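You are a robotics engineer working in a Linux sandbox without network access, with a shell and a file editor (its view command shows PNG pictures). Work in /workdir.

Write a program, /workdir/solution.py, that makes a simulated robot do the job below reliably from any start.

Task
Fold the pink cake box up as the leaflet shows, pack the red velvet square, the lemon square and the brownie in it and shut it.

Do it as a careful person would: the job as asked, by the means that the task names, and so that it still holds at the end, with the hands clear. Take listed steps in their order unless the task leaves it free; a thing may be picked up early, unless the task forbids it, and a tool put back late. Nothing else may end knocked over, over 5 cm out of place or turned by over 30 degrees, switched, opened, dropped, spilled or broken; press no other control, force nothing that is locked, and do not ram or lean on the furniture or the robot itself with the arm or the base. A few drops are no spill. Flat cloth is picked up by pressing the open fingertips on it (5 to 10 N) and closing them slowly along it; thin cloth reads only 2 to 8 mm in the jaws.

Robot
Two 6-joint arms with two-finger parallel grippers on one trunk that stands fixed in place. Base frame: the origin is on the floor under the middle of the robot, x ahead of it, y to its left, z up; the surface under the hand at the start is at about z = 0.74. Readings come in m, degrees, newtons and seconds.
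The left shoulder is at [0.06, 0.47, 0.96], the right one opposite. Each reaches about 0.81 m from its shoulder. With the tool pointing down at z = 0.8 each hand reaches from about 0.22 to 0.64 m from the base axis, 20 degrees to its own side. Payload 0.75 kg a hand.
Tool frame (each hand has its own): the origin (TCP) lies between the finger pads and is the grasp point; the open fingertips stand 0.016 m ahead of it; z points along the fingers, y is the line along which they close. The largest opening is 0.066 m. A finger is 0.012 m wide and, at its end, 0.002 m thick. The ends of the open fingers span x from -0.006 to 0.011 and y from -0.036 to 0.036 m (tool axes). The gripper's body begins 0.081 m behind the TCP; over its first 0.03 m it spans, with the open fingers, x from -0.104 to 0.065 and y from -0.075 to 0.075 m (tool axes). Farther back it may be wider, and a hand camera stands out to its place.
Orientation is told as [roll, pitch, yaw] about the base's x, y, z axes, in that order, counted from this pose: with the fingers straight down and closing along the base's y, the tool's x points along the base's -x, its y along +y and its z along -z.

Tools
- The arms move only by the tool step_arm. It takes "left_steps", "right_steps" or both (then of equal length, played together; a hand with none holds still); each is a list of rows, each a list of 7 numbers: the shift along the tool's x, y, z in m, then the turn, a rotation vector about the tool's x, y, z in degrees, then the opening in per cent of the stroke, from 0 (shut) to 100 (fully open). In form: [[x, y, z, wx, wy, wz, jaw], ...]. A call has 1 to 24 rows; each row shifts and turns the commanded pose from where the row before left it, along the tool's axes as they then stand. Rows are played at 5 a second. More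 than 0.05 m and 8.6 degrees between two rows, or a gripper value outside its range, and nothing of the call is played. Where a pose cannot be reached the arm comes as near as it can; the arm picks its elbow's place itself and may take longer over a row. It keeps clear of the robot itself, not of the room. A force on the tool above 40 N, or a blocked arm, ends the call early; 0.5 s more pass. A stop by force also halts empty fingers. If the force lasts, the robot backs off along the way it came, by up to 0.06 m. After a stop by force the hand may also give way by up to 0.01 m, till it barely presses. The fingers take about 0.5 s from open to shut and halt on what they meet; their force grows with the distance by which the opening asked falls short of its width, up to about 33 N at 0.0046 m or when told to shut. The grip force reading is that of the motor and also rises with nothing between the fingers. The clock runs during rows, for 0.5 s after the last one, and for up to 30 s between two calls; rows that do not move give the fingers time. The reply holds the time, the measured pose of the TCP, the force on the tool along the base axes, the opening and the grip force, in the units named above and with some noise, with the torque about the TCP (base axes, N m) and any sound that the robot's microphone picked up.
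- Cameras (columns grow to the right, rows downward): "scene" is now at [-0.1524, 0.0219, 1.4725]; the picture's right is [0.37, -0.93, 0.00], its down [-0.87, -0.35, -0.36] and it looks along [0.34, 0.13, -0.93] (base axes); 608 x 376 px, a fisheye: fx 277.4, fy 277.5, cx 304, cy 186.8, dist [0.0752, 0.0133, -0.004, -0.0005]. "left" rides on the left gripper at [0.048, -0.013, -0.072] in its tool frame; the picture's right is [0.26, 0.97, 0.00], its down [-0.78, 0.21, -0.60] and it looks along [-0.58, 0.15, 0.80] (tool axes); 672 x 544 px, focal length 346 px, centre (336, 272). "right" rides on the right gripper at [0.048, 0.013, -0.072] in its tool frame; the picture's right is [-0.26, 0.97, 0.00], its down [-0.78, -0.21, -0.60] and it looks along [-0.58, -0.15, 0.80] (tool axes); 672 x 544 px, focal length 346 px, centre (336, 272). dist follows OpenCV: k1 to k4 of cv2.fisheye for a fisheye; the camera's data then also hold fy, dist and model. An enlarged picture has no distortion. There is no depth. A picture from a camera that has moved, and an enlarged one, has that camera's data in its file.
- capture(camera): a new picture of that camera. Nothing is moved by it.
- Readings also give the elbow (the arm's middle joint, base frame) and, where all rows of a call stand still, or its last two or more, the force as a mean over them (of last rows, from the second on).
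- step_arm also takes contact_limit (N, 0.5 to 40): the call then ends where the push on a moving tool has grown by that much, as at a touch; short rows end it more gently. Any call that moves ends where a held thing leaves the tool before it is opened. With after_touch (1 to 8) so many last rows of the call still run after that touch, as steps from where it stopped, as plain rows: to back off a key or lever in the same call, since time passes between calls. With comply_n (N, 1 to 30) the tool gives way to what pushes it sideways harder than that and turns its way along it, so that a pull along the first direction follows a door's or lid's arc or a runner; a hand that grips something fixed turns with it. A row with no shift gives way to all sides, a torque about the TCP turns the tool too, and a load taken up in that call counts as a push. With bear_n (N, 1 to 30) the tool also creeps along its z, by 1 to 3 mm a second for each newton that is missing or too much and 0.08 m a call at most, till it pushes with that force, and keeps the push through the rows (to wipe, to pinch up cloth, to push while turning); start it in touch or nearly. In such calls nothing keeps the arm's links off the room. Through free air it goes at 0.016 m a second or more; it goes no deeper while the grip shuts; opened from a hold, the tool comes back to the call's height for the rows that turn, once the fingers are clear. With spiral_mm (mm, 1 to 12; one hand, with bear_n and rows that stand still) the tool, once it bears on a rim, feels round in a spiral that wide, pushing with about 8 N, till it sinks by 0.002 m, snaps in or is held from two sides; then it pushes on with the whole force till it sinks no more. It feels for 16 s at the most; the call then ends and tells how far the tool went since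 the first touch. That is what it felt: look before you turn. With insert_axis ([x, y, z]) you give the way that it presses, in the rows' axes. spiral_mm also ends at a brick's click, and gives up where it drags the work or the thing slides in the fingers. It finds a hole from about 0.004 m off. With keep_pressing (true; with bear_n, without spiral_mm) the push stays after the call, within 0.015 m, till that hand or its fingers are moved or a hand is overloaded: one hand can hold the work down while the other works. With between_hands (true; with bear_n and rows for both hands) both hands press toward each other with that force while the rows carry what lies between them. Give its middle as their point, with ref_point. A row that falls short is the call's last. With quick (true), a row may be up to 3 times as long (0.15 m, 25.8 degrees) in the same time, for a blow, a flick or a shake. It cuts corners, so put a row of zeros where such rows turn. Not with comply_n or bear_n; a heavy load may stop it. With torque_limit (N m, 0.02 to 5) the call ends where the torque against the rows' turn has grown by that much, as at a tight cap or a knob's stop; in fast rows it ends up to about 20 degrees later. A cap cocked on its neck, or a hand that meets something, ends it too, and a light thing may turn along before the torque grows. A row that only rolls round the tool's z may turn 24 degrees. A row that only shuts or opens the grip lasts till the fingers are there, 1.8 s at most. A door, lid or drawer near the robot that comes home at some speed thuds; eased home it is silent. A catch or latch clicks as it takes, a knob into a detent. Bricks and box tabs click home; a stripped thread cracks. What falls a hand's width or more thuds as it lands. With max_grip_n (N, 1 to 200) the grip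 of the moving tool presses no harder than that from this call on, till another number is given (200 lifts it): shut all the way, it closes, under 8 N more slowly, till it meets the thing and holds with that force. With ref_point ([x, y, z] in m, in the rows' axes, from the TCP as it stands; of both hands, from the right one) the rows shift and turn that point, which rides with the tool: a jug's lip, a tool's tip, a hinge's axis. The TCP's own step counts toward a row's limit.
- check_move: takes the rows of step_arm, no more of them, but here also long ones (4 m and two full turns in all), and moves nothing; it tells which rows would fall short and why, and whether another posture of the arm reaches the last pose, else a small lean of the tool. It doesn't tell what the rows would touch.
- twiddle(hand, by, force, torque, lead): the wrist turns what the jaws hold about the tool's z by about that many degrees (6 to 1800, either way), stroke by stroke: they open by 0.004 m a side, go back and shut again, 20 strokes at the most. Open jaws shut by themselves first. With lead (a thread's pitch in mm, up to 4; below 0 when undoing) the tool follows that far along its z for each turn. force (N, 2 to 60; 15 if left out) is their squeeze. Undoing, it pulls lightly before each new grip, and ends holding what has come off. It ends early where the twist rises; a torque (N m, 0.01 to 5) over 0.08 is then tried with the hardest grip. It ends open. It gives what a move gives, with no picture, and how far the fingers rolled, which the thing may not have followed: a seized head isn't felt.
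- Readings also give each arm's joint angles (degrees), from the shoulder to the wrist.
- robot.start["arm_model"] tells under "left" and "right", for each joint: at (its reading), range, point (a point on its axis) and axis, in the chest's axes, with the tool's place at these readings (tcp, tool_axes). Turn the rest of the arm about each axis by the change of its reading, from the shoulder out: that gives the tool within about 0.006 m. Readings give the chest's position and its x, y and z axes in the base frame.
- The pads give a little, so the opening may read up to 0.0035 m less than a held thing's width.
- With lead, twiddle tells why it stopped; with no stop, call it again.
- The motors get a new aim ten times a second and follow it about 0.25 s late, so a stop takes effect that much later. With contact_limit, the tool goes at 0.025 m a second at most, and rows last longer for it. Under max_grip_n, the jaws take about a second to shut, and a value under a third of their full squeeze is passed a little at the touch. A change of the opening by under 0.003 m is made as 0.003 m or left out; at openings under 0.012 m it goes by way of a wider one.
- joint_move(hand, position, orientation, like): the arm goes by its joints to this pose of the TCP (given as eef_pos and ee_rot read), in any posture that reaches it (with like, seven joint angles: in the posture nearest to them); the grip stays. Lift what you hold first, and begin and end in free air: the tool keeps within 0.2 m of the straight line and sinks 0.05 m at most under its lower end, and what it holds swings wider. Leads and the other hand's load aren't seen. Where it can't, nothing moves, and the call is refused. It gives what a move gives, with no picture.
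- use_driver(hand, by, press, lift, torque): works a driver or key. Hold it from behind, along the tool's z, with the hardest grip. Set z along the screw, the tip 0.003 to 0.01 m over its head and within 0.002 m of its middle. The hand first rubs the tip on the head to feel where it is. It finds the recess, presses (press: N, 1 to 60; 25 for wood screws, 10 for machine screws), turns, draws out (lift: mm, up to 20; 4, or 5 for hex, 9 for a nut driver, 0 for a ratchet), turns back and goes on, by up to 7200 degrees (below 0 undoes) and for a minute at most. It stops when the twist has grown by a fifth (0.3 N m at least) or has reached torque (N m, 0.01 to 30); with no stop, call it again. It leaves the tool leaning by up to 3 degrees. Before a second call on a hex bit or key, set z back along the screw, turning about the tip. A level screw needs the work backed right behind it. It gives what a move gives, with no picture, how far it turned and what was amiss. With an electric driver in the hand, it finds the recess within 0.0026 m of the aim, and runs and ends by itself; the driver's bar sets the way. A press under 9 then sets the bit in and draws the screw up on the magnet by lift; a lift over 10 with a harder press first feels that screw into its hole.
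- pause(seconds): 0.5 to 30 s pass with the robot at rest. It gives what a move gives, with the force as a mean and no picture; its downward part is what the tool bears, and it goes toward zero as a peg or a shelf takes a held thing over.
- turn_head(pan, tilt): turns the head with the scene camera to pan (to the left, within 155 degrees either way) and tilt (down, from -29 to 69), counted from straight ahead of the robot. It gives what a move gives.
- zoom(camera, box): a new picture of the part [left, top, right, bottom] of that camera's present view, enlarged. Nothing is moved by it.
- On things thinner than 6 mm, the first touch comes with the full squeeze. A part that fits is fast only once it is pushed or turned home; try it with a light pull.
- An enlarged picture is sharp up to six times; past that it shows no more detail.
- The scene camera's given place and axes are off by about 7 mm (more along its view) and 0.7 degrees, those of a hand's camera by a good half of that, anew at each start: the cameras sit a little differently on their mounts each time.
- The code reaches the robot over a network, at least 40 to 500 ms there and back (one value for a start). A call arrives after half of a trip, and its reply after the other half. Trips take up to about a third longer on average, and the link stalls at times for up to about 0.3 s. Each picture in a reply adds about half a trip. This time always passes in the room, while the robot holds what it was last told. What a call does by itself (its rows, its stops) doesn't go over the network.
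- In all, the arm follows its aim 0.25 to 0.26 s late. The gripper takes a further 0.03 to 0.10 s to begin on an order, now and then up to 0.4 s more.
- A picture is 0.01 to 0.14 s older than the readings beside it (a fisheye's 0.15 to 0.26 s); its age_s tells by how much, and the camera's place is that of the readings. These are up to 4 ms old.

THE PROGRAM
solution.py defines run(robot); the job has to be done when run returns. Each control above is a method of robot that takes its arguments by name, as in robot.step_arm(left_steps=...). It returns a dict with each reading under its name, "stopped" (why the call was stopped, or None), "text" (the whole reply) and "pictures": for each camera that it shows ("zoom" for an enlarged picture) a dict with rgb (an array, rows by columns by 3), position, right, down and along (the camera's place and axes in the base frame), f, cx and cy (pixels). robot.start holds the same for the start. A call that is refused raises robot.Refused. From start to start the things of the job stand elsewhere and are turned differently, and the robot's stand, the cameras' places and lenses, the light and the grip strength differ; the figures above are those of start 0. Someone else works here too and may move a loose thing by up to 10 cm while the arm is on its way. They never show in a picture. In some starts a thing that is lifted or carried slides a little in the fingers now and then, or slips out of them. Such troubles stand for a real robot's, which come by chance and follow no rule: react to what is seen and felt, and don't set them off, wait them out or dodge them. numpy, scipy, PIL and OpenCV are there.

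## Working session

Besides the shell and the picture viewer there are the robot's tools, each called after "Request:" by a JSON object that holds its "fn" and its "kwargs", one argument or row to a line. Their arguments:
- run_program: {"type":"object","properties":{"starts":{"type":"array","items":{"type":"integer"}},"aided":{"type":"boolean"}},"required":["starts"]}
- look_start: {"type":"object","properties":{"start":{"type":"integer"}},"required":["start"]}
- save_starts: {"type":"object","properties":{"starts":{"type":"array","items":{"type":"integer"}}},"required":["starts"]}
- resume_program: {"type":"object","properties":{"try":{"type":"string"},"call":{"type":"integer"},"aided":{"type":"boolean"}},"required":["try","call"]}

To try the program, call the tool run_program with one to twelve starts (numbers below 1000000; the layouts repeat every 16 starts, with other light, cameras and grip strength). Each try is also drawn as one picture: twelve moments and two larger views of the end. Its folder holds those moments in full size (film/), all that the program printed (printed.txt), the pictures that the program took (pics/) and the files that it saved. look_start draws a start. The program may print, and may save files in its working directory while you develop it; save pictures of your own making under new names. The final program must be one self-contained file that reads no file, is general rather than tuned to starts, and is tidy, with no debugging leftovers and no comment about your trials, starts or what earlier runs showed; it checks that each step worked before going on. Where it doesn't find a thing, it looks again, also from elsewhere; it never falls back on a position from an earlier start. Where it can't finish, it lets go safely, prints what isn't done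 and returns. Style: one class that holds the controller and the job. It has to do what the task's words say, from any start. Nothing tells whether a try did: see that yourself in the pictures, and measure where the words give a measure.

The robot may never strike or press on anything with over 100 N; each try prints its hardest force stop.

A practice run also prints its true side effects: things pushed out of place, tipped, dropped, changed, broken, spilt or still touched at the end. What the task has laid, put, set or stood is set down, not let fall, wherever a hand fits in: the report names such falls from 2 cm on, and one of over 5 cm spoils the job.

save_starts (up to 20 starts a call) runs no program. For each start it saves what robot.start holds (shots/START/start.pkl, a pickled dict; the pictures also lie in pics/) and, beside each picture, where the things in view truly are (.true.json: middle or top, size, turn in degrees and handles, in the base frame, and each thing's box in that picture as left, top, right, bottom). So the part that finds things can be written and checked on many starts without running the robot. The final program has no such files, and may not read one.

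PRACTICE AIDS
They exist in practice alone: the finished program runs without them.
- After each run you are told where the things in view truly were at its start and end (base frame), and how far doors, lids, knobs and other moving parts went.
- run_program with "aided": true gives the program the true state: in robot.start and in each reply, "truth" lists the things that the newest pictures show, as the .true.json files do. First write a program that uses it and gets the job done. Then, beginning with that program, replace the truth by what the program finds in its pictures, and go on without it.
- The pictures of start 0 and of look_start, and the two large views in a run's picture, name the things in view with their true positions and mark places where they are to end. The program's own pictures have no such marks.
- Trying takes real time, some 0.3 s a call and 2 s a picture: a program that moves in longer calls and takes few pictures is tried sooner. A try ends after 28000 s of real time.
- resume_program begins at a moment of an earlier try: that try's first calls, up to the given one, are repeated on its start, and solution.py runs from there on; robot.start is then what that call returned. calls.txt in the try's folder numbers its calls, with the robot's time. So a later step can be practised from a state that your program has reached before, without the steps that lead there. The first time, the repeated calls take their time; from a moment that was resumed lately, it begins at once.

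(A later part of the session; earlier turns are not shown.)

Request:
{"fn": "run_program", "kwargs": {
  "starts": [1,3,7,9,11,13,14,15],
  "aided": true
}}

```text
start 1: the program ran to its end; ended at 1430 s after 600 calls; force stops 0; side effects: none; picture: runs/099_start1/film.png
truly, at the start (base frame, m): pink cake box middle [0.399, 0.019, 0.741], turned -85.0 degrees; red velvet square middle [0.498, 0.305, 0.755], turned 150.0 degrees; pink cake box inside top [0.403, 0.02, 0.743], turned -85.0 degrees; lemon square middle [0.528, 0.227, 0.754], turned -46.0 degrees; brownie middle [0.497, -0.285, 0.752], turned 37.0 degrees; pink cake box right front ear middle [0.338, -0.11, 0.741], turned to -0.0 degrees (shut 90.0, open 0.0); pink cake box right outer wall middle [0.411, -0.118, 0.741], turned to -0.0 degrees (shut 90.0, open 0.0); pink cake box right wall top middle [0.413, -0.15, 0.741], turned to -0.0 degrees (shut 90.0, open 0.0); pink cake box left inner wall middle [0.382, 0.22, 0.741], turned to -0.0 degrees (shut 90.0, open 0.0); pink cake box right inner wall middle [0.416, -0.181, 0.741], turned to 0.0 degrees (shut 90.0, open 0.0); pink cake box left wall top middle [0.385, 0.189, 0.741], turned to -0.0 degrees (shut 90.0, open 0.0); pink cake box front wall middle [0.327, 0.013, 0.741], turned to -0.0 degrees (shut 90.0, open 0.0); pink cake box left outer wall middle [0.388, 0.156, 0.741], turned to -0.0 degrees (shut 90.0, open 0.0); pink cake box right back ear middle [0.48, -0.098, 0.741], turned to 0.0 degrees (shut 90.0, open 0.0); pink cake box left back ear middle [0.46, 0.149, 0.741], turned to 0.0 degrees (shut 90.0, open 0.0); pink cake box left front ear middle [0.318, 0.137, 0.741], turned to -0.0 degrees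 (shut 90.0, open 0.0)
truly, at the end (base frame, m): pink cake box middle [0.363, -0.012, 0.741], turned -88.0 degrees; butter cube middle [0.315, -0.433, 0.757], turned -85.0 degrees; butter plate middle [0.315, -0.46, 0.744], turned -90.0 degrees; butter cube middle [0.315, -0.487, 0.757], turned -94.0 degrees; creaming paddle middle [0.445, -0.46, 0.786], turned 0.0 degrees; push pop lid middle [0.43, 0.473, 0.754], turned -90.0 degrees; swirl-topped sponge middle [0.437, 0.572, 0.766], turned -90.0 degrees; pink cake box right wall top middle [0.367, -0.117, 0.8], turned to 81.1 degrees (shut 90.0, open 0.0); pink cake box right outer wall middle [0.367, -0.121, 0.771], turned to 89.6 degrees (shut 90.0, open 0.0); pink cake box right front ear middle [0.342, -0.118, 0.769], turned to 89.3 degrees (shut 90.0, open 0.0); pink cake box right inner wall middle [0.367, -0.114, 0.772], turned to 98.1 degrees (shut 90.0, open 0.0); pink cake box right lid wing middle [0.369, -0.105, 0.777], turned to 100.9 degrees (shut 90.0, open 0.0); pink cake box left wall top middle [0.358, 0.093, 0.8], turned to 82.5 degrees (shut 90.0, open 0.0); pink cake box left outer wall middle [0.358, 0.096, 0.771], turned to 89.6 degrees (shut 90.0, open 0.0); pink cake box left front ear middle [0.333, 0.092, 0.769], turned to 89.3 degrees (shut 90.0, open 0.0); creaming tub lid middle [0.595, -0.465, 0.757], turned -90.0 degrees
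truly, parts that move: pink cake box right front ear turns from 90 (shut) to 0 (open) degrees: -0 at the start, -1.5 to 137.1 on the way, 89.3 at the end; pink cake box right outer wall turns from 90 (shut) to 0 (open) degrees: -0 at the start, -0.1 to 90.6 on the way, 89.6 at the end; pink cake box right wall top turns from 90 (shut) to 0 (open) degrees: -0 at the start, -1.5 to 102.5 on the way, 81.1 at the end; pink cake box left inner wall turns from 90 (shut) to 0 (open) degrees: -0 at the start, -0 to 111.8 on the way, 96.7 at the end; pink cake box right inner wall turns from 90 (shut) to 0 (open) degrees: 0 at the start, 0 to 110.9 on the way, 98.1 at the end; pink cake box left wall top turns from 90 (shut) to 0 (open) degrees: -0 at the start, -1.5 to 102.8 on the way, 82.5 at the end; pink cake box front wall turns from 90 (shut) to 0 (open) degrees: -0 at the start, -0 to 122.5 on the way, 90.6 at the end; pink cake box left outer wall turns from 90 (shut) to 0 (open) degrees: -0 at the start, -0.1 to 90.6 on the way, 89.6 at the end
b pacaL pacaB pacaR slbl prfr slbl sqfr prwi slbl prwi slbl roba slbl foeaL foeaR prsiR prsiR lisiR rosiR* prsiL lisiL rosiL* shbo stfr fofl shbo fowi pacaL pacaB spca pacaR tuwi shli [side view: lid 90 flap 88 (91.5)] prli [side view: lid 90 flap 88 (91.5)] end #600 sim 1429s real 1423s cpu 49s

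start 3: the program ran to its end; ended at 1485 s after 687 calls; force stops 0; side effects: none; picture: runs/099_start3/film.png
truly, at the start (base frame, m): pink cake box middle [0.35, -0.027, 0.741], turned -76.0 degrees; red velvet square middle [0.345, 0.232, 0.755], turned 17.0 degrees; pink cake box inside top [0.354, -0.026, 0.743], turned -76.0 degrees; lemon square middle [0.465, 0.226, 0.754], turned -23.0 degrees; brownie middle [0.602, -0.301, 0.752], turned 108.0 degrees; pink cake box left back ear middle [0.39, 0.11, 0.741], turned to 0.0 degrees (shut 90.0, open 0.0); pink cake box left wall top middle [0.31, 0.138, 0.741], turned to -0.0 degrees (shut 90.0, open 0.0); pink cake box left lid wing middle [0.462, 0.121, 0.741], turned to 0.0 degrees (shut 90.0, open 0.0); pink cake box left inner wall middle [0.302, 0.168, 0.741], turned to -0.0 degrees (shut 90.0, open 0.0); pink cake box left outer wall middle [0.317, 0.106, 0.741], turned to -0.0 degrees (shut 90.0, open 0.0); pink cake box right front ear middle [0.31, -0.165, 0.741], turned to -0.0 degrees (shut 90.0, open 0.0); pink cake box right outer wall middle [0.383, -0.161, 0.741], turned to 0.0 degrees (shut 90.0, open 0.0); pink cake box right wall top middle [0.391, -0.192, 0.741], turned to -0.0 degrees (shut 90.0, open 0.0); pink cake box front wall middle [0.279, -0.045, 0.741], turned to 0.0 degrees (shut 90.0, open 0.0); pink cake box right inner wall middle [0.398, -0.223, 0.741], turned to -0.0 degrees (shut 90.0, open 0.0); pink cake box right back ear middle [0.449, -0.131, 0.741], turned to 0.0 degrees (shut 90.0, open 0.0)
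truly, at the end (base frame, m): pink cake box middle [0.318, -0.081, 0.741], turned -88.0 degrees; push pop lid middle [0.43, 0.373, 0.754], turned -90.0 degrees; swirl-topped sponge middle [0.437, 0.472, 0.766], turned -90.0 degrees; pink cake box right wall top middle [0.322, -0.186, 0.8], turned to 81.3 degrees (shut 90.0, open 0.0); butter cube middle [0.315, -0.533, 0.757], turned -85.0 degrees; pink cake box right outer wall middle [0.322, -0.189, 0.771], turned to 89.6 degrees (shut 90.0, open 0.0); pink cake box right inner wall middle [0.322, -0.182, 0.772], turned to 97.9 degrees (shut 90.0, open 0.0); pink cake box right front ear middle [0.296, -0.187, 0.769], turned to 89.3 degrees (shut 90.0, open 0.0); pink cake box right lid wing middle [0.323, -0.174, 0.777], turned to 98.9 degrees (shut 90.0, open 0.0); push pop lid middle [0.52, 0.373, 0.754], turned -90.0 degrees; flat-topped sponge middle [0.437, 0.548, 0.761], turned -90.0 degrees; butter plate middle [0.315, -0.56, 0.744], turned -90.0 degrees; sponge board middle [0.475, 0.51, 0.744], turned -90.0 degrees; butter cube middle [0.315, -0.587, 0.757], turned -94.0 degrees; creaming paddle middle [0.445, -0.56, 0.786], turned 0.0 degrees; pink cake box lid middle [0.319, -0.081, 0.797], turned to 91.5 degrees (shut 90.0, open 0.0)
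truly, parts that move: pink cake box left back ear turns from 90 (shut) to 0 (open) degrees: 0 at the start, -23.4 to 138.3 on the way, 89.4 at the end; pink cake box left wall top turns from 90 (shut) to 0 (open) degrees: -0 at the start, -1.6 to 106.2 on the way, 82.6 at the end; pink cake box left lid wing turns from 90 (shut) to 0 (open) degrees: 0 at the start, -1.6 to 172 on the way, 100.2 at the end; pink cake box left inner wall turns from 90 (shut) to 0 (open) degrees: -0 at the start, -0 to 112.9 on the way, 96.6 at the end; pink cake box left outer wall turns from 90 (shut) to 0 (open) degrees: -0 at the start, -0.1 to 90.6 on the way, 89.6 at the end; pink cake box right front ear turns from 90 (shut) to 0 (open) degrees: -0 at the start, -0 to 128.6 on the way, 89.3 at the end; pink cake box right outer wall turns from 90 (shut) to 0 (open) degrees: 0 at the start, -0.1 to 90.6 on the way, 89.6 at the end; pink cake box right wall top turns from 90 (shut) to 0 (open) degrees: -0 at the start, -1.5 to 105.5 on the way, 81.3 at the end
b pacaL pacaR slbl slbl prfr prfr sqfr slbl prwi prwi slbl prwi slbl roba slbl slbl foeaL foeaR prsiR prsiR slbl lisiR rosiR* prsiL lisiL rosiL* shbo stfr fofl shbo fowi pacaL pacaB spca pacaR tuwi tuwi tuwi tuwi tuwi tuwi tuwi shli [side view: lid 86 flap 94 (91.5)] prli [side view: lid 86 flap 85 (91.5)] end #687 sim 1484s real 1529s cpu 66s

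start 7: the program ran to its end; ended at 1240 s after 567 calls; force stops 0; side effects: brownie broken; picture: runs/099_start7/film.png
truly, at the start (base frame, m): pink cake box middle [0.347, -0.011, 0.741], turned -82.0 degrees; red velvet square middle [0.338, 0.334, 0.755], turned 145.0 degrees; pink cake box inside top [0.351, -0.011, 0.743], turned -82.0 degrees; lemon square middle [0.418, 0.264, 0.754], turned 124.0 degrees; brownie middle [0.433, -0.307, 0.752], turned -84.0 degrees; pink cake box front wall middle [0.275, -0.021, 0.741], turned to -0.0 degrees (shut 90.0, open 0.0); pink cake box right front ear middle [0.294, -0.144, 0.741], turned to -0.0 degrees (shut 90.0, open 0.0); pink cake box right outer wall middle [0.367, -0.147, 0.741], turned to -0.0 degrees (shut 90.0, open 0.0); pink cake box right wall top middle [0.371, -0.179, 0.741], turned to -0.0 degrees (shut 90.0, open 0.0); pink cake box back wall middle [0.42, -0.001, 0.741], turned to -0.0 degrees (shut 90.0, open 0.0); pink cake box right back ear middle [0.436, -0.124, 0.741], turned to 0.0 degrees (shut 90.0, open 0.0); pink cake box left front ear middle [0.259, 0.101, 0.741], turned to -0.0 degrees (shut 90.0, open 0.0); pink cake box right inner wall middle [0.376, -0.211, 0.741], turned to 0.0 degrees (shut 90.0, open 0.0); pink cake box left outer wall middle [0.328, 0.125, 0.741], turned to -0.0 degrees (shut 90.0, open 0.0); pink cake box left back ear middle [0.401, 0.121, 0.741], turned to 0.0 degrees (shut 90.0, open 0.0); pink cake box lid middle [0.491, 0.009, 0.741], turned to -0.0 degrees (shut 90.0, open 0.0)
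truly, at the end (base frame, m): pink cake box middle [0.335, 0.005, 0.741], turned -84.0 degrees; butter cube middle [0.315, -0.433, 0.757], turned -85.0 degrees; butter plate middle [0.315, -0.46, 0.744], turned -90.0 degrees; butter cube middle [0.315, -0.487, 0.757], turned -94.0 degrees; creaming paddle middle [0.445, -0.46, 0.786], turned 0.0 degrees; push pop lid middle [0.43, 0.473, 0.754], turned -90.0 degrees; swirl-topped sponge middle [0.437, 0.572, 0.766], turned -90.0 degrees; pink cake box left wall top middle [0.323, 0.11, 0.8], turned to 84.6 degrees (shut 90.0, open 0.0); pink cake box right wall top middle [0.347, -0.099, 0.8], turned to 85.3 degrees (shut 90.0, open 0.0); pink cake box left outer wall middle [0.323, 0.113, 0.771], turned to 89.5 degrees (shut 90.0, open 0.0); pink cake box left inner wall middle [0.324, 0.106, 0.772], turned to 94.6 degrees (shut 90.0, open 0.0); pink cake box left front ear middle [0.298, 0.107, 0.769], turned to 89.3 degrees (shut 90.0, open 0.0); pink cake box right outer wall middle [0.347, -0.103, 0.771], turned to 89.5 degrees (shut 90.0, open 0.0); pink cake box left lid wing middle [0.327, 0.099, 0.777], turned to 98.2 degrees (shut 90.0, open 0.0); pink cake box right front ear middle [0.322, -0.102, 0.769], turned to 89.3 degrees (shut 90.0, open 0.0); pink cake box right inner wall middle [0.347, -0.096, 0.772], turned to 94.0 degrees (shut 90.0, open 0.0)
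truly, parts that move: pink cake box front wall turns from 90 (shut) to 0 (open) degrees: -0 at the start, -0 to 122.7 on the way, 90.6 at the end; pink cake box right front ear turns from 90 (shut) to 0 (open) degrees: -0 at the start, -0 to 128.6 on the way, 89.3 at the end; pink cake box right outer wall turns from 90 (shut) to 0 (open) degrees: -0 at the start, -0.1 to 90.6 on the way, 89.5 at the end; pink cake box right wall top turns from 90 (shut) to 0 (open) degrees: -0 at the start, -1.4 to 104.9 on the way, 85.3 at the end; pink cake box back wall turns from 90 (shut) to 0 (open) degrees: -0 at the start, -0 to 94.4 on the way, 90.7 at the end; pink cake box right back ear turns from 90 (shut) to 0 (open) degrees: 0 at the start, -25.2 to 132.4 on the way, 89.3 at the end; pink cake box left front ear turns from 90 (shut) to 0 (open) degrees: -0 at the start, -0 to 141.6 on the way, 89.3 at the end; pink cake box right inner wall turns from 90 (shut) to 0 (open) degrees: 0 at the start, 0 to 113.6 on the way, 94 at the end
b pacaL pacaB slbl prfr sqfr slbl prwi slbl prwi roba slbl foeaL foeaR prsiR lisiR rosiR* prsiL lisiL rosiL* shbo stfr fofl shbo fowi pacaL pacaB spca pacaR tuwi tuwi tuwi tuwi tuwi shli [side view: lid 72 flap 98 (68.7)] prli [side view: lid 90 flap 88 (91.5)] end #567 sim 1240s real 1287s cpu 48s

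start 9: the program ran to its end; ended at 1220 s after 593 calls; force stops 0; side effects: none; picture: runs/099_start9/film.png
truly, at the start (base frame, m): pink cake box middle [0.342, 0.0, 0.741], turned -70.0 degrees; red velvet square middle [0.431, 0.288, 0.755], turned -36.0 degrees; pink cake box inside top [0.346, 0.001, 0.743], turned -70.0 degrees; lemon square middle [0.355, 0.249, 0.754], turned 86.0 degrees; brownie middle [0.306, -0.29, 0.752], turned -101.0 degrees; pink cake box right wall top middle [0.401, -0.16, 0.741], turned to -0.0 degrees (shut 90.0, open 0.0); pink cake box right outer wall middle [0.39, -0.13, 0.741], turned to -0.0 degrees (shut 90.0, open 0.0); pink cake box right inner wall middle [0.412, -0.189, 0.741], turned to -0.0 degrees (shut 90.0, open 0.0); pink cake box right front ear middle [0.318, -0.141, 0.741], turned to -0.0 degrees (shut 90.0, open 0.0); pink cake box right back ear middle [0.452, -0.092, 0.741], turned to 0.0 degrees (shut 90.0, open 0.0); pink cake box left lid wing middle [0.437, 0.16, 0.741], turned to 0.0 degrees (shut 90.0, open 0.0); pink cake box left back ear middle [0.366, 0.14, 0.741], turned to 0.0 degrees (shut 90.0, open 0.0); pink cake box right lid wing middle [0.518, -0.061, 0.741], turned to 0.0 degrees (shut 90.0, open 0.0); pink cake box front wall middle [0.274, -0.026, 0.741], turned to -0.0 degrees (shut 90.0, open 0.0); pink cake box back wall middle [0.411, 0.025, 0.741], turned to -0.0 degrees (shut 90.0, open 0.0); pink cake box left inner wall middle [0.273, 0.188, 0.741], turned to -0.0 degrees (shut 90.0, open 0.0)
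truly, at the end (base frame, m): pink cake box middle [0.351, -0.036, 0.741], turned -85.0 degrees; butter cube middle [0.315, -0.433, 0.757], turned -85.0 degrees; butter plate middle [0.315, -0.46, 0.744], turned -90.0 degrees; butter cube middle [0.315, -0.487, 0.757], turned -94.0 degrees; creaming paddle middle [0.445, -0.46, 0.786], turned 0.0 degrees; push pop lid middle [0.43, 0.473, 0.754], turned -90.0 degrees; pink cake box right wall top middle [0.361, -0.14, 0.8], turned to 81.6 degrees (shut 90.0, open 0.0); pink cake box right outer wall middle [0.361, -0.144, 0.771], turned to 89.6 degrees (shut 90.0, open 0.0); swirl-topped sponge middle [0.437, 0.572, 0.766], turned -90.0 degrees; pink cake box right front ear middle [0.335, -0.142, 0.769], turned to 89.3 degrees (shut 90.0, open 0.0); pink cake box right inner wall middle [0.36, -0.137, 0.772], turned to 97.6 degrees (shut 90.0, open 0.0); pink cake box right lid wing middle [0.362, -0.128, 0.777], turned to 100.0 degrees (shut 90.0, open 0.0); creaming tub lid middle [0.595, -0.465, 0.757], turned -90.0 degrees; round creaming tub middle [0.46, -0.63, 0.782], turned -90.0 degrees; pink cake box left wall top middle [0.342, 0.069, 0.8], turned to 85.1 degrees (shut 90.0, open 0.0); sponge board middle [0.475, 0.61, 0.744], turned -90.0 degrees
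truly, parts that move: pink cake box right wall top turns from 90 (shut) to 0 (open) degrees: -0 at the start, -1.4 to 104 on the way, 81.6 at the end; pink cake box right outer wall turns from 90 (shut) to 0 (open) degrees: -0 at the start, -0.1 to 90.6 on the way, 89.6 at the end; pink cake box right inner wall turns from 90 (shut) to 0 (open) degrees: -0 at the start, -0 to 112.3 on the way, 97.6 at the end; pink cake box right front ear turns from 90 (shut) to 0 (open) degrees: -0 at the start, -0 to 130.2 on the way, 89.3 at the end; pink cake box right back ear turns from 90 (shut) to 0 (open) degrees: 0 at the start, -23.3 to 131.3 on the way, 89.3 at the end; pink cake box left lid wing turns from 90 (shut) to 0 (open) degrees: 0 at the start, 0 to 172 on the way, 95.5 at the end; pink cake box left back ear turns from 90 (shut) to 0 (open) degrees: 0 at the start, -23.3 to 130 on the way, 89.3 at the end; pink cake box right lid wing turns from 90 (shut) to 0 (open) degrees: 0 at the start, -8.6 to 172 on the way, 100 at the end
b pacaL pacaB pacaR slbl prfr sqfr slbl prwi prwi slbl roba slbl foeaL foeaR prsiR prsiR slbl lisiR rosiR* prsiL lisiL rosiL* shbo stfr fofl shbo fowi [pack_cake: the lemon square was not between the fingers] pacaL pacaL pacaB spca pacaR tuwi shli [side view: lid 90 flap 90 (91.5)] prli [side view: lid 89 flap 90 (91.5)] end #593 sim 1219s real 1272s cpu 45s

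start 11: the program ran to its end; ended at 1272 s after 577 calls; force stops 0; side effects: none; picture: runs/099_start11/film.png
truly, at the start (base frame, m): pink cake box middle [0.319, -0.016, 0.741], turned -82.0 degrees; red velvet square middle [0.329, 0.267, 0.755], turned -53.0 degrees; pink cake box inside top [0.323, -0.016, 0.743], turned -82.0 degrees; lemon square middle [0.465, 0.267, 0.754], turned 84.0 degrees; brownie middle [0.424, -0.316, 0.752], turned -95.0 degrees; pink cake box right outer wall middle [0.338, -0.152, 0.741], turned to -0.0 degrees (shut 90.0, open 0.0); pink cake box right back ear middle [0.407, -0.129, 0.741], turned to 0.0 degrees (shut 90.0, open 0.0); pink cake box right wall top middle [0.343, -0.184, 0.741], turned to -0.0 degrees (shut 90.0, open 0.0); pink cake box right front ear middle [0.266, -0.149, 0.741], turned to -0.0 degrees (shut 90.0, open 0.0); pink cake box back wall middle [0.392, -0.006, 0.741], turned to -0.0 degrees (shut 90.0, open 0.0); pink cake box front wall middle [0.247, -0.026, 0.741], turned to -0.0 degrees (shut 90.0, open 0.0); pink cake box right inner wall middle [0.347, -0.216, 0.741], turned to 0.0 degrees (shut 90.0, open 0.0); pink cake box right lid wing middle [0.478, -0.113, 0.741], turned to 0.0 degrees (shut 90.0, open 0.0); pink cake box lid middle [0.462, 0.004, 0.741], turned to -0.0 degrees (shut 90.0, open 0.0); pink cake box left inner wall middle [0.291, 0.183, 0.741], turned to -0.0 degrees (shut 90.0, open 0.0); pink cake box left wall top middle [0.296, 0.152, 0.741], turned to -0.0 degrees (shut 90.0, open 0.0)
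truly, at the end (base frame, m): pink cake box middle [0.326, -0.018, 0.741], turned -90.0 degrees; push pop lid middle [0.38, 0.423, 0.754], turned -90.0 degrees; butter cube middle [0.265, -0.483, 0.757], turned -85.0 degrees; creaming paddle middle [0.395, -0.51, 0.786], turned 0.0 degrees; push pop lid middle [0.47, 0.423, 0.754], turned -90.0 degrees; swirl-topped sponge middle [0.387, 0.522, 0.766], turned -90.0 degrees; butter plate middle [0.265, -0.51, 0.744], turned -90.0 degrees; butter cube middle [0.265, -0.537, 0.757], turned -94.0 degrees; flat-topped sponge middle [0.463, 0.522, 0.761], turned -90.0 degrees; sponge board middle [0.425, 0.56, 0.744], turned -90.0 degrees; pink cake box right wall top middle [0.325, -0.123, 0.8], turned to 84.8 degrees (shut 90.0, open 0.0); flat-topped sponge middle [0.387, 0.598, 0.761], turned -90.0 degrees; pink cake box right outer wall middle [0.325, -0.127, 0.771], turned to 89.5 degrees (shut 90.0, open 0.0); pink cake box right front ear middle [0.299, -0.123, 0.769], turned to 89.3 degrees (shut 90.0, open 0.0); pink cake box right inner wall middle [0.325, -0.12, 0.772], turned to 94.5 degrees (shut 90.0, open 0.0); pink cake box right lid wing middle [0.327, -0.111, 0.777], turned to 100.8 degrees (shut 90.0, open 0.0)
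truly, parts that move: pink cake box right outer wall turns from 90 (shut) to 0 (open) degrees: -0 at the start, -0.1 to 90.6 on the way, 89.5 at the end; pink cake box right back ear turns from 90 (shut) to 0 (open) degrees: 0 at the start, -23.8 to 133.8 on the way, 89.3 at the end; pink cake box right wall top turns from 90 (shut) to 0 (open) degrees: -0 at the start, -1.3 to 103.9 on the way, 84.8 at the end; pink cake box right front ear turns from 90 (shut) to 0 (open) degrees: -0 at the start, -0 to 141.7 on the way, 89.3 at the end; pink cake box back wall turns from 90 (shut) to 0 (open) degrees: -0 at the start, -0 to 96.1 on the way, 71.9 at the end; pink cake box front wall turns from 90 (shut) to 0 (open) degrees: -0 at the start, -0 to 121.8 on the way, 90.6 at the end; pink cake box right inner wall turns from 90 (shut) to 0 (open) degrees: 0 at the start, 0 to 118.3 on the way, 94.5 at the end; pink cake box right lid wing turns from 90 (shut) to 0 (open) degrees: 0 at the start, -12.1 to 172 on the way, 100.8 at the end
b pacaL pacaB pacaR slbl prfr sqfr slbl prwi prwi slbl roba slbl foeaL foeaR prsiR lisiR rosiR* prsiL lisiL rosiL* shbo stfr fofl shbo fowi pacaL pacaB spca pacaR tuwi shli [side view: lid 90 flap 88 (91.5)] prli [side view: lid 90 flap 89 (91.5)] end #577 sim 1271s real 1290s cpu 46s

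start 13: the program ran to its end; ended at 1315 s after 609 calls; force stops 1, the hardest at 40 N; side effects: none; picture: runs/099_start13/film.png
truly, at the start (base frame, m): pink cake box middle [0.347, 0.011, 0.741], turned -114.0 degrees; red velvet square middle [0.294, 0.311, 0.755], turned -76.0 degrees; pink cake box inside top [0.35, 0.009, 0.743], turned -114.0 degrees; lemon square middle [0.469, 0.316, 0.754], turned 116.0 degrees; brownie middle [0.552, -0.286, 0.752], turned 126.0 degrees; pink cake box right front ear middle [0.231, -0.073, 0.741], turned to -0.0 degrees (shut 90.0, open 0.0); pink cake box right outer wall middle [0.291, -0.115, 0.741], turned to -0.0 degrees (shut 90.0, open 0.0); pink cake box right wall top middle [0.278, -0.144, 0.741], turned to -0.0 degrees (shut 90.0, open 0.0); pink cake box front wall middle [0.28, 0.041, 0.741], turned to -0.0 degrees (shut 90.0, open 0.0); pink cake box right back ear middle [0.361, -0.131, 0.741], turned to 0.0 degrees (shut 90.0, open 0.0); pink cake box right inner wall middle [0.265, -0.173, 0.741], turned to 0.0 degrees (shut 90.0, open 0.0); pink cake box back wall middle [0.413, -0.019, 0.741], turned to -0.0 degrees (shut 90.0, open 0.0); pink cake box left wall top middle [0.416, 0.166, 0.741], turned to -0.0 degrees (shut 90.0, open 0.0); pink cake box left front ear middle [0.332, 0.153, 0.741], turned to -0.0 degrees (shut 90.0, open 0.0); pink cake box left inner wall middle [0.429, 0.195, 0.741], turned to -0.0 degrees (shut 90.0, open 0.0); pink cake box left outer wall middle [0.403, 0.137, 0.741], turned to -0.0 degrees (shut 90.0, open 0.0)
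truly, at the end (base frame, m): pink cake box middle [0.367, -0.032, 0.741], turned -83.0 degrees; butter cube middle [0.315, -0.433, 0.757], turned -85.0 degrees; butter plate middle [0.315, -0.46, 0.744], turned -90.0 degrees; butter cube middle [0.315, -0.487, 0.757], turned -94.0 degrees; creaming paddle middle [0.445, -0.46, 0.786], turned 0.0 degrees; push pop lid middle [0.43, 0.473, 0.754], turned -90.0 degrees; pink cake box right wall top middle [0.38, -0.136, 0.8], turned to 80.4 degrees (shut 90.0, open 0.0); swirl-topped sponge middle [0.437, 0.572, 0.766], turned -90.0 degrees; pink cake box right front ear middle [0.354, -0.14, 0.769], turned to 89.3 degrees (shut 90.0, open 0.0); pink cake box right outer wall middle [0.38, -0.14, 0.771], turned to 89.6 degrees (shut 90.0, open 0.0); pink cake box right inner wall middle [0.379, -0.133, 0.772], turned to 98.8 degrees (shut 90.0, open 0.0); pink cake box right lid wing middle [0.38, -0.124, 0.777], turned to 100.5 degrees (shut 90.0, open 0.0); creaming tub lid middle [0.595, -0.465, 0.757], turned -90.0 degrees; pink cake box left wall top middle [0.354, 0.072, 0.8], turned to 79.9 degrees (shut 90.0, open 0.0); round creaming tub middle [0.46, -0.63, 0.782], turned -90.0 degrees; sponge board middle [0.475, 0.61, 0.744], turned -90.0 degrees
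truly, parts that move: pink cake box right front ear turns from 90 (shut) to 0 (open) degrees: -0 at the start, -2.5 to 129.3 on the way, 89.3 at the end; pink cake box right outer wall turns from 90 (shut) to 0 (open) degrees: -0 at the start, -0.1 to 90.6 on the way, 89.6 at the end; pink cake box right wall top turns from 90 (shut) to 0 (open) degrees: -0 at the start, -1.4 to 99.3 on the way, 80.4 at the end; pink cake box front wall turns from 90 (shut) to 0 (open) degrees: -0 at the start, -0 to 119.2 on the way, 90.6 at the end; pink cake box right back ear turns from 90 (shut) to 0 (open) degrees: 0 at the start, -22.4 to 135.3 on the way, 89.3 at the end; pink cake box right inner wall turns from 90 (shut) to 0 (open) degrees: 0 at the start, 0 to 113.1 on the way, 98.8 at the end; pink cake box back wall turns from 90 (shut) to 0 (open) degrees: -0 at the start, -0 to 99.5 on the way, 83.7 at the end; pink cake box left wall top turns from 90 (shut) to 0 (open) degrees: -0 at the start, -1.5 to 99.9 on the way, 79.9 at the end
b [park_cake: the lemon square was not between the fingers] pacaL pacaB pacaR pacaL slbl slbl [prise_front: the arm was stopped: stopped in row 2 (right hand): the f] prfr! prfr slbl sqfr slbl prwi slbl prwi roba slbl foeaL foeaR prsiR lisiR rosiR* prsiL prsiL lisiL rosiL* shbo stfr fofl fowi shbo pacaL pacaB spca pacaR tuwi shli [side view: lid 89 flap 88 (91.5)] prli [side view: lid 89 flap 88 (91.5)] end #609 sim 1315s real 1370s cpu 52s

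start 14: the program ran to its end; ended at 368 s after 250 calls; force stops 0; side effects: none; picture: runs/099_start14/film.png
truly, at the start (base frame, m): pink cake box middle [0.402, 0.035, 0.741], turned -88.0 degrees; red velvet square middle [0.496, 0.223, 0.755], turned -120.0 degrees; pink cake box inside top [0.406, 0.035, 0.743], turned -88.0 degrees; lemon square middle [0.522, 0.317, 0.754], turned -155.0 degrees; brownie middle [0.422, -0.312, 0.752], turned 91.0 degrees; pink cake box left wall top middle [0.395, 0.205, 0.741], turned to -0.0 degrees (shut 90.0, open 0.0); pink cake box left outer wall middle [0.397, 0.173, 0.741], turned to -0.0 degrees (shut 90.0, open 0.0); pink cake box left inner wall middle [0.394, 0.236, 0.741], turned to -0.0 degrees (shut 90.0, open 0.0); pink cake box left front ear middle [0.326, 0.156, 0.741], turned to -0.0 degrees (shut 90.0, open 0.0); pink cake box left back ear middle [0.468, 0.162, 0.741], turned to 0.0 degrees (shut 90.0, open 0.0); pink cake box right front ear middle [0.335, -0.091, 0.741], turned to -0.0 degrees (shut 90.0, open 0.0); pink cake box front wall middle [0.329, 0.033, 0.741], turned to -0.0 degrees (shut 90.0, open 0.0); pink cake box right outer wall middle [0.407, -0.102, 0.741], turned to -0.0 degrees (shut 90.0, open 0.0); pink cake box right wall top middle [0.408, -0.134, 0.741], turned to -0.0 degrees (shut 90.0, open 0.0); pink cake box left lid wing middle [0.541, 0.158, 0.741], turned to 0.0 degrees (shut 90.0, open 0.0); pink cake box back wall middle [0.475, 0.038, 0.741], turned to -0.0 degrees (shut 90.0, open 0.0)
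truly, at the end (base frame, m): pink cake box middle [0.402, 0.035, 0.741], turned -88.0 degrees; red velvet square middle [0.579, 0.227, 0.755], turned -174.0 degrees; pink cake box inside top [0.406, 0.035, 0.743], turned -88.0 degrees; lemon square middle [0.522, 0.319, 0.754], turned -174.0 degrees; brownie middle [0.414, -0.337, 0.752], turned 85.0 degrees; butter cube middle [0.315, -0.433, 0.757], turned -85.0 degrees; butter plate middle [0.315, -0.46, 0.744], turned -90.0 degrees; butter cube middle [0.315, -0.487, 0.757], turned -94.0 degrees; creaming paddle middle [0.445, -0.46, 0.786], turned 0.0 degrees; push pop lid middle [0.43, 0.473, 0.754], turned -90.0 degrees; pink cake box left inner wall middle [0.394, 0.236, 0.741], turned to -0.0 degrees (shut 90.0, open 0.0); pink cake box left wall top middle [0.395, 0.205, 0.741], turned to -0.0 degrees (shut 90.0, open 0.0); pink cake box left outer wall middle [0.397, 0.173, 0.741], turned to -0.0 degrees (shut 90.0, open 0.0); pink cake box left front ear middle [0.326, 0.156, 0.741], turned to -0.0 degrees (shut 90.0, open 0.0); swirl-topped sponge middle [0.437, 0.572, 0.766], turned -90.0 degrees; pink cake box right inner wall middle [0.409, -0.166, 0.741], turned to 0.0 degrees (shut 90.0, open 0.0)
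truly, parts that move: pink cake box left wall top turns from 90 (shut) to 0 (open) degrees: -0 at the start, -0 to -0 on the way, -0 at the end; pink cake box left outer wall turns from 90 (shut) to 0 (open) degrees: -0 at the start, -0 to -0 on the way, -0 at the end; pink cake box left inner wall turns from 90 (shut) to 0 (open) degrees: -0 at the start, -0 to -0 on the way, -0 at the end; pink cake box left front ear turns from 90 (shut) to 0 (open) degrees: -0 at the start, -0 to -0 on the way, -0 at the end; pink cake box left back ear turns from 90 (shut) to 0 (open) degrees: 0 at the start, 0 to 0 on the way, 0 at the end; pink cake box right front ear turns from 90 (shut) to 0 (open) degrees: -0 at the start, -0 to -0 on the way, -0 at the end; pink cake box front wall turns from 90 (shut) to 0 (open) degrees: -0 at the start, -0 to -0 on the way, -0 at the end; pink cake box right outer wall turns from 90 (shut) to 0 (open) degrees: -0 at the start, -0 to -0 on the way, -0 at the end
b [park_cake: the lemon square was not between the fingers] pacaL pacaB pacaR pacaL pacaL pacaL pacaL pacaL NOT DONE: the cakes are in the way of the folding 
 end #250 sim 367s real 306s cpu 14s

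start 15: the program ran to its end; ended at 1220 s after 501 calls; force stops 0; side effects: none; picture: runs/099_start15/film.png
truly, at the start (base frame, m): pink cake box middle [0.35, 0.075, 0.741], turned -103.0 degrees; red velvet square middle [0.542, 0.236, 0.755], turned -141.0 degrees; pink cake box inside top [0.354, 0.075, 0.743], turned -103.0 degrees; lemon square middle [0.487, 0.317, 0.754], turned -159.0 degrees; brownie middle [0.299, -0.285, 0.752], turned 21.0 degrees; pink cake box left wall top middle [0.387, 0.241, 0.741], turned to -0.0 degrees (shut 90.0, open 0.0); pink cake box left outer wall middle [0.38, 0.21, 0.741], turned to -0.0 degrees (shut 90.0, open 0.0); pink cake box left front ear middle [0.307, 0.212, 0.741], turned to -0.0 degrees (shut 90.0, open 0.0); pink cake box left inner wall middle [0.394, 0.272, 0.741], turned to -0.0 degrees (shut 90.0, open 0.0); pink cake box right outer wall middle [0.319, -0.059, 0.741], turned to -0.0 degrees (shut 90.0, open 0.0); pink cake box right back ear middle [0.392, -0.061, 0.741], turned to 0.0 degrees (shut 90.0, open 0.0); pink cake box right wall top middle [0.312, -0.09, 0.741], turned to -0.0 degrees (shut 90.0, open 0.0); pink cake box right front ear middle [0.253, -0.03, 0.741], turned to -0.0 degrees (shut 90.0, open 0.0); pink cake box left back ear middle [0.446, 0.181, 0.741], turned to 0.0 degrees (shut 90.0, open 0.0); pink cake box right inner wall middle [0.305, -0.121, 0.741], turned to 0.0 degrees (shut 90.0, open 0.0); pink cake box back wall middle [0.421, 0.059, 0.741], turned to -0.0 degrees (shut 90.0, open 0.0)
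truly, at the end (base frame, m): pink cake box middle [0.354, -0.033, 0.741], turned -87.0 degrees; butter cube middle [0.315, -0.433, 0.757], turned -85.0 degrees; butter plate middle [0.315, -0.46, 0.744], turned -90.0 degrees; butter cube middle [0.315, -0.487, 0.757], turned -94.0 degrees; creaming paddle middle [0.445, -0.46, 0.786], turned 0.0 degrees; push pop lid middle [0.43, 0.473, 0.754], turned -90.0 degrees; pink cake box right wall top middle [0.36, -0.138, 0.8], turned to 83.6 degrees (shut 90.0, open 0.0); swirl-topped sponge middle [0.437, 0.572, 0.766], turned -90.0 degrees; pink cake box right outer wall middle [0.36, -0.141, 0.771], turned to 89.6 degrees (shut 90.0, open 0.0); pink cake box right front ear middle [0.334, -0.139, 0.769], turned to 89.3 degrees (shut 90.0, open 0.0); pink cake box right inner wall middle [0.359, -0.134, 0.772], turned to 95.7 degrees (shut 90.0, open 0.0); pink cake box right lid wing middle [0.361, -0.126, 0.777], turned to 101.0 degrees (shut 90.0, open 0.0); pink cake box left wall top middle [0.348, 0.072, 0.8], turned to 83.0 degrees (shut 90.0, open 0.0); round creaming tub middle [0.46, -0.63, 0.782], turned -90.0 degrees; creaming tub lid middle [0.595, -0.465, 0.757], turned -90.0 degrees; pink cake box left outer wall middle [0.348, 0.075, 0.771], turned to 89.6 degrees (shut 90.0, open 0.0)
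truly, parts that move: pink cake box left wall top turns from 90 (shut) to 0 (open) degrees: -0 at the start, -1.5 to 106.1 on the way, 83 at the end; pink cake box left outer wall turns from 90 (shut) to 0 (open) degrees: -0 at the start, -0.1 to 90.6 on the way, 89.6 at the end; pink cake box left front ear turns from 90 (shut) to 0 (open) degrees: -0 at the start, -0 to 141.2 on the way, 89.3 at the end; pink cake box left inner wall turns from 90 (shut) to 0 (open) degrees: -0 at the start, -0 to 113.4 on the way, 96.3 at the end; pink cake box right outer wall turns from 90 (shut) to 0 (open) degrees: -0 at the start, -0.1 to 90.6 on the way, 89.6 at the end; pink cake box right back ear turns from 90 (shut) to 0 (open) degrees: 0 at the start, -23.7 to 134.5 on the way, 89.3 at the end; pink cake box right wall top turns from 90 (shut) to 0 (open) degrees: -0 at the start, -1.6 to 104.6 on the way, 83.6 at the end; pink cake box right front ear turns from 90 (shut) to 0 (open) degrees: -0 at the start, -0.2 to 131.1 on the way, 89.3 at the end
b pacaL pacaB slbl prfr sqfr slbl prwi slbl prwi roba slbl foeaL foeaR prsiR lisiR rosiR* prsiL prsiL lisiL rosiL* shbo stfr fofl shbo fowi pacaL pacaB spca pacaR tuwi shli [side view: lid 90 flap 88 (91.5)] prli [side view: lid 90 flap 89 (91.5)] end #501 sim 1219s real 1286s cpu 46s
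```

```bash
cd /workdir && for s in 3 7; do echo == $s; sed -n '/fold_wings/,$p' runs/099_start$s/log.txt | cut -c1-200; done; echo == 14; cat runs/099_start14/log.txt | cut -c1-200; echo == 13; sed -n 1,18p runs/099_start13/log.txt | cut -c1-250; grep -h "tuck_wings" runs/09[129]_*/log.txt | cut -c1-160; grep -ho "table[-0-9.]*" runs/099*/log.txt | tr '\n' ' '
```

```text
== 3
#505 fold_wings | B73? fl55? Lw52 Rw50 | -12,0,0 
#529 pack_cake l | Lt90(83) Ri101? | -12,0,0 
     lem 2,48,0 (1,48,1)
#553 pack_cake b | Lt90? Rfe84? | -12,0,0 
     bro 3,-49,0 (3,-49,4)
#563 spread_cakes |  | -12,1,0 
     red 243,235,6 (243,233,6) | lem 5,57,-6 (3,56,-0) | bro 5,-64,5 (4,-63,8)
#590 pack_cake r | Lt90(83) | -11,1,-0 
     red 3,-4,0 (1,-6,0)
#605 tuck_wings | F81? B92? lid-42? fl67? Lfe76? Lw68? Lt90? Li106? Rfe92? Rw45(50) Rt92(81) | -7,3,-2 ERR[2.2 2.2 1. ] m18
#620 tuck_wings | F72? lid-45? Lw61? Lt91(83) Rw49 Rt91? | -7,1,-2 m12
#635 tuck_wings | F65? fl74? Lt91? Rt91(81) | -22,-31,-6 ERR[2.  0.3 0.7] m42
#636 tuck_wings | F81? B83? lid-33? fl91? | -18,-30,-7 ERR[ 5.3  1.2 -0.4] m64
#651 tuck_wings | F49(91) B96(68) lid-35(1) Rw56(50) | -43,-72,1 ERR[25.   0.4 -1. ] m65
#652 tuck_wings | lid-33(1) Rw59(50) | -41,-72,2 ERR[27.1  0.4  0.3] m60
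#663 tuck_wings | lid-17(11) fl100? Lfe83? Lbe97? Lw91? Lo98? Li96? Rw100 | -34,-73,3 ERR[36.8  3.8  0.3] m8
#674 shut_lid STOP#668(lost) | B108(91) lid71(92) fl95? Lw96? Rbe90 | -31,-75,3 ERR[18.4  4.4  0.5] m15
     side view: lid 86 flap 94 (91.5)
#684 press_lid | lid64(92) Lbe108? | -42,-76,3 ERR[7.2 3.7 0.2] m12
     side view: lid 86 flap 85 (91.5)
end #687 sim 1484s real 1529s cpu 66s
== 7
#395 fold_wings | B72? lid-7? fl55? Lw56 Rbe93? Rw51 | -6,1,-3 
#422 pack_cake l |  | -5,2,-3 
     lem 4,47,0 (3,47,7)
#443 pack_cake b |  | -5,2,-3 
     bro 6,-47,0 (5,-46,-6)
#452 spread_cakes |  | -5,3,-4 
     red -44,327,-32 (-45,325,-30) | lem 6,57,-5 (5,57,-11) | bro 8,-63,6 (8,-62,12)
#474 pack_cake r |  | -5,2,-3 
     red 1,-4,0 (-2,-5,0)
#487 tuck_wings STOP#479(lost) | B95? lid-4? Lw80? Rfe82(89) Rw103 | -16,-39,8 
#502 tuck_wings | lid0? | -21,-21,7 
#517 tuck_wings | lid-3? Ri89? | -26,-10,6 
#532 tuck_wings | B96(90) lid-1(7) Li105? Rfe82? | -30,6,5 
#543 tuck_wings | B97? lid-5? Lw101 | -28,4,4 ERR[ 2.4 -0.5  0.3] 
#554 shut_lid STOP#547(lost) | B93 lid79(68) fl83? | -34,4,6 ERR[ 2.5  0.7 -0. ] 
     side view: lid 72 flap 98 (68.7)
#564 press_lid | lid92? fl98? Li108(95) | -35,4,6 
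     side view: lid 90 flap 88 (91.5)
end #567 sim 1240s real 1287s cpu 48s
== 14
#58  |  | 38,34,2 off[ 6.1 -1.4 -0.7] 
park_cake: the lemon square was not between the fingers
#86 park_cake l |  | 38,34,2 
     lem 132,276,22 (128,274,22)
#113 park_cake b |  | 38,34,2 
     bro -4,-373,-7 (0,-370,-8)
#137 park_cake r |  | 38,34,2 
     red 185,184,3 (184,184,3)
#158 park_cake l |  | 38,34,2 
     lem 133,278,3 (130,276,4)
#179 park_cake l |  | 38,34,2 
     lem 129,278,3 (125,275,4)
#204 park_cake l |  | 38,34,2 
     lem 132,278,4 (129,275,4)
#229 park_cake l |  | 38,34,2 
     lem 134,277,4 (130,275,4)
#250 park_cake l |  | 38,34,2 
     lem 132,278,3 (129,276,4)
NOT DONE: the cakes are in the way of the folding 
end #250 sim 367s real 306s cpu 14s
== 13
#47  |  | -26,12,-24 off[-2.8  1.   0. ] 
park_cake: the lemon square was not between the fingers
#74 park_cake l |  | -26,12,-24 
     lem -12,328,-40 (?)
#100 park_cake b |  | -26,12,-24 
     bro 319,-206,19 (319,-204,18)
#120 park_cake r |  | -27,12,-24 
     red -145,291,30 (-142,291,30)
#147 park_cake l |  | -27,12,-24 
     lem -26,344,26 (-25,343,30)
#155 slide_blank |  | -5,8,-6 
#163 slide_blank |  | -1,2,-1 
prise_front: the arm was stopped: stopped in row 2 (right hand): the force on the tool passed its limit at 40 N (the readings are from after the stop); the commanded pose is now the measured one
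#181 prise_front STOP#175(force stopped in row 2 (right hand): the force on the tool passed its limit at 40 N (the reading) |  | 5,1,-1 
#203 prise_front | F25? | 19,1,-1 
#213 slide_blank |  | 1,0,-0 
#224 squeeze_front | F61 | 14,-1,1 
#233 slide_blank |  | 1,0,1 
#463 tuck_wings | B98? Lfe84? Lw103? Lt92? Rfe79(89) Rw103 Ri91(95) | -4,-34,4 
#581 tuck_wings | B98? lid-7? Lw103? Rfe79(89) Rw102 | 3,-28,4 ERR[ 2.5  0.3 -0.8] 
#567 tuck_wings | B97? Lw102? Rfe82(89) Rw103 | 5,-7,1 
#535 tuck_wings | B95? lid-2? Lw104(101) Lt99(84) Rw100? | 2,19,-3 ERR[ 1.3 -1.4 -0.8] 
#555 tuck_wings | B99? lid-9? Lw102? Lt108? Li84? Rw103 Rt98(84) | -6,-28,3 ERR[ 2.9 -0.7 -0.9] 
#574 tuck_wings | B93? lid-1? Lw103? Lt92? Rfe82(89) Rw102 Rt92(81) | -9,-12,3 ERR[2.  0.  0.2] 
#555 tuck_wings | F78? B97? lid-35? fl108? Lw102? Rfe87? Rw101 Rt98(85) | -33,-19,0 m8
#585 tuck_wings | B98? lid-7? Lw99? Lt92? Rfe78(89) Rw103 Ri94(99) | -3,-29,7 
#477 tuck_wings | B97? lid-4? Lw102? Lt92? Rfe81(89) Rw103 Ri88(96) | -9,-29,4 ERR[3.7 2.6 0.3] 
#605 tuck_wings | F81? B92? lid-42? fl67? Lfe76? Lw68? Lt90? Li106? Rfe92? Rw45(50) Rt92(81) | -7,3,-2 ERR[2.2 2.2 1. ] m18
#620 tuck_wings | F72? lid-45? Lw61? Lt91(83) Rw49 Rt91? | -7,1,-2 m12
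#635 tuck_wings | F65? fl74? Lt91? Rt91(81) | -22,-31,-6 ERR[2.  0.3 0.7] m42
#636 tuck_wings | F81? B83? lid-33? fl91? | -18,-30,-7 ERR[ 5.3  1.2 -0.4] m64
#651 tuck_wings | F49(91) B96(68) lid-35(1) Rw56(50) | -43,-72,1 ERR[25.   0.4 -1. ] m65
#652 tuck_wings | lid-33(1) Rw59(50) | -41,-72,2 ERR[27.1  0.4  0.3] m60
#663 tuck_wings | lid-17(11) fl100? Lfe83? Lbe97? Lw91? Lo98? Li96? Rw100 | -34,-73,3 ERR[36.8  3.8  0.3] m8
#487 tuck_wings STOP#479(lost) | B95? lid-4? Lw80? Rfe82(89) Rw103 | -16,-39,8 
#502 tuck_wings | lid0? | -21,-21,7 
#517 tuck_wings | lid-3? Ri89? | -26,-10,6 
#532 tuck_wings | B96(90) lid-1(7) Li105? Rfe82? | -30,6,5 
#543 tuck_wings | B97? lid-5? Lw101 | -28,4,4 ERR[ 2.4 -0.5  0.3] 
#567 tuck_wings | B97? lid-6? Lw99? Lt96? Rw102 | -13,-34,4 
table-1.3 table-1.0 table-1.1 table-0.9 table-1.1 table-1.7 table-1.2 table-1.3 table-1.9 table-1.1 table-2.1 table-1.6 table-1.6 table-1.6 
```

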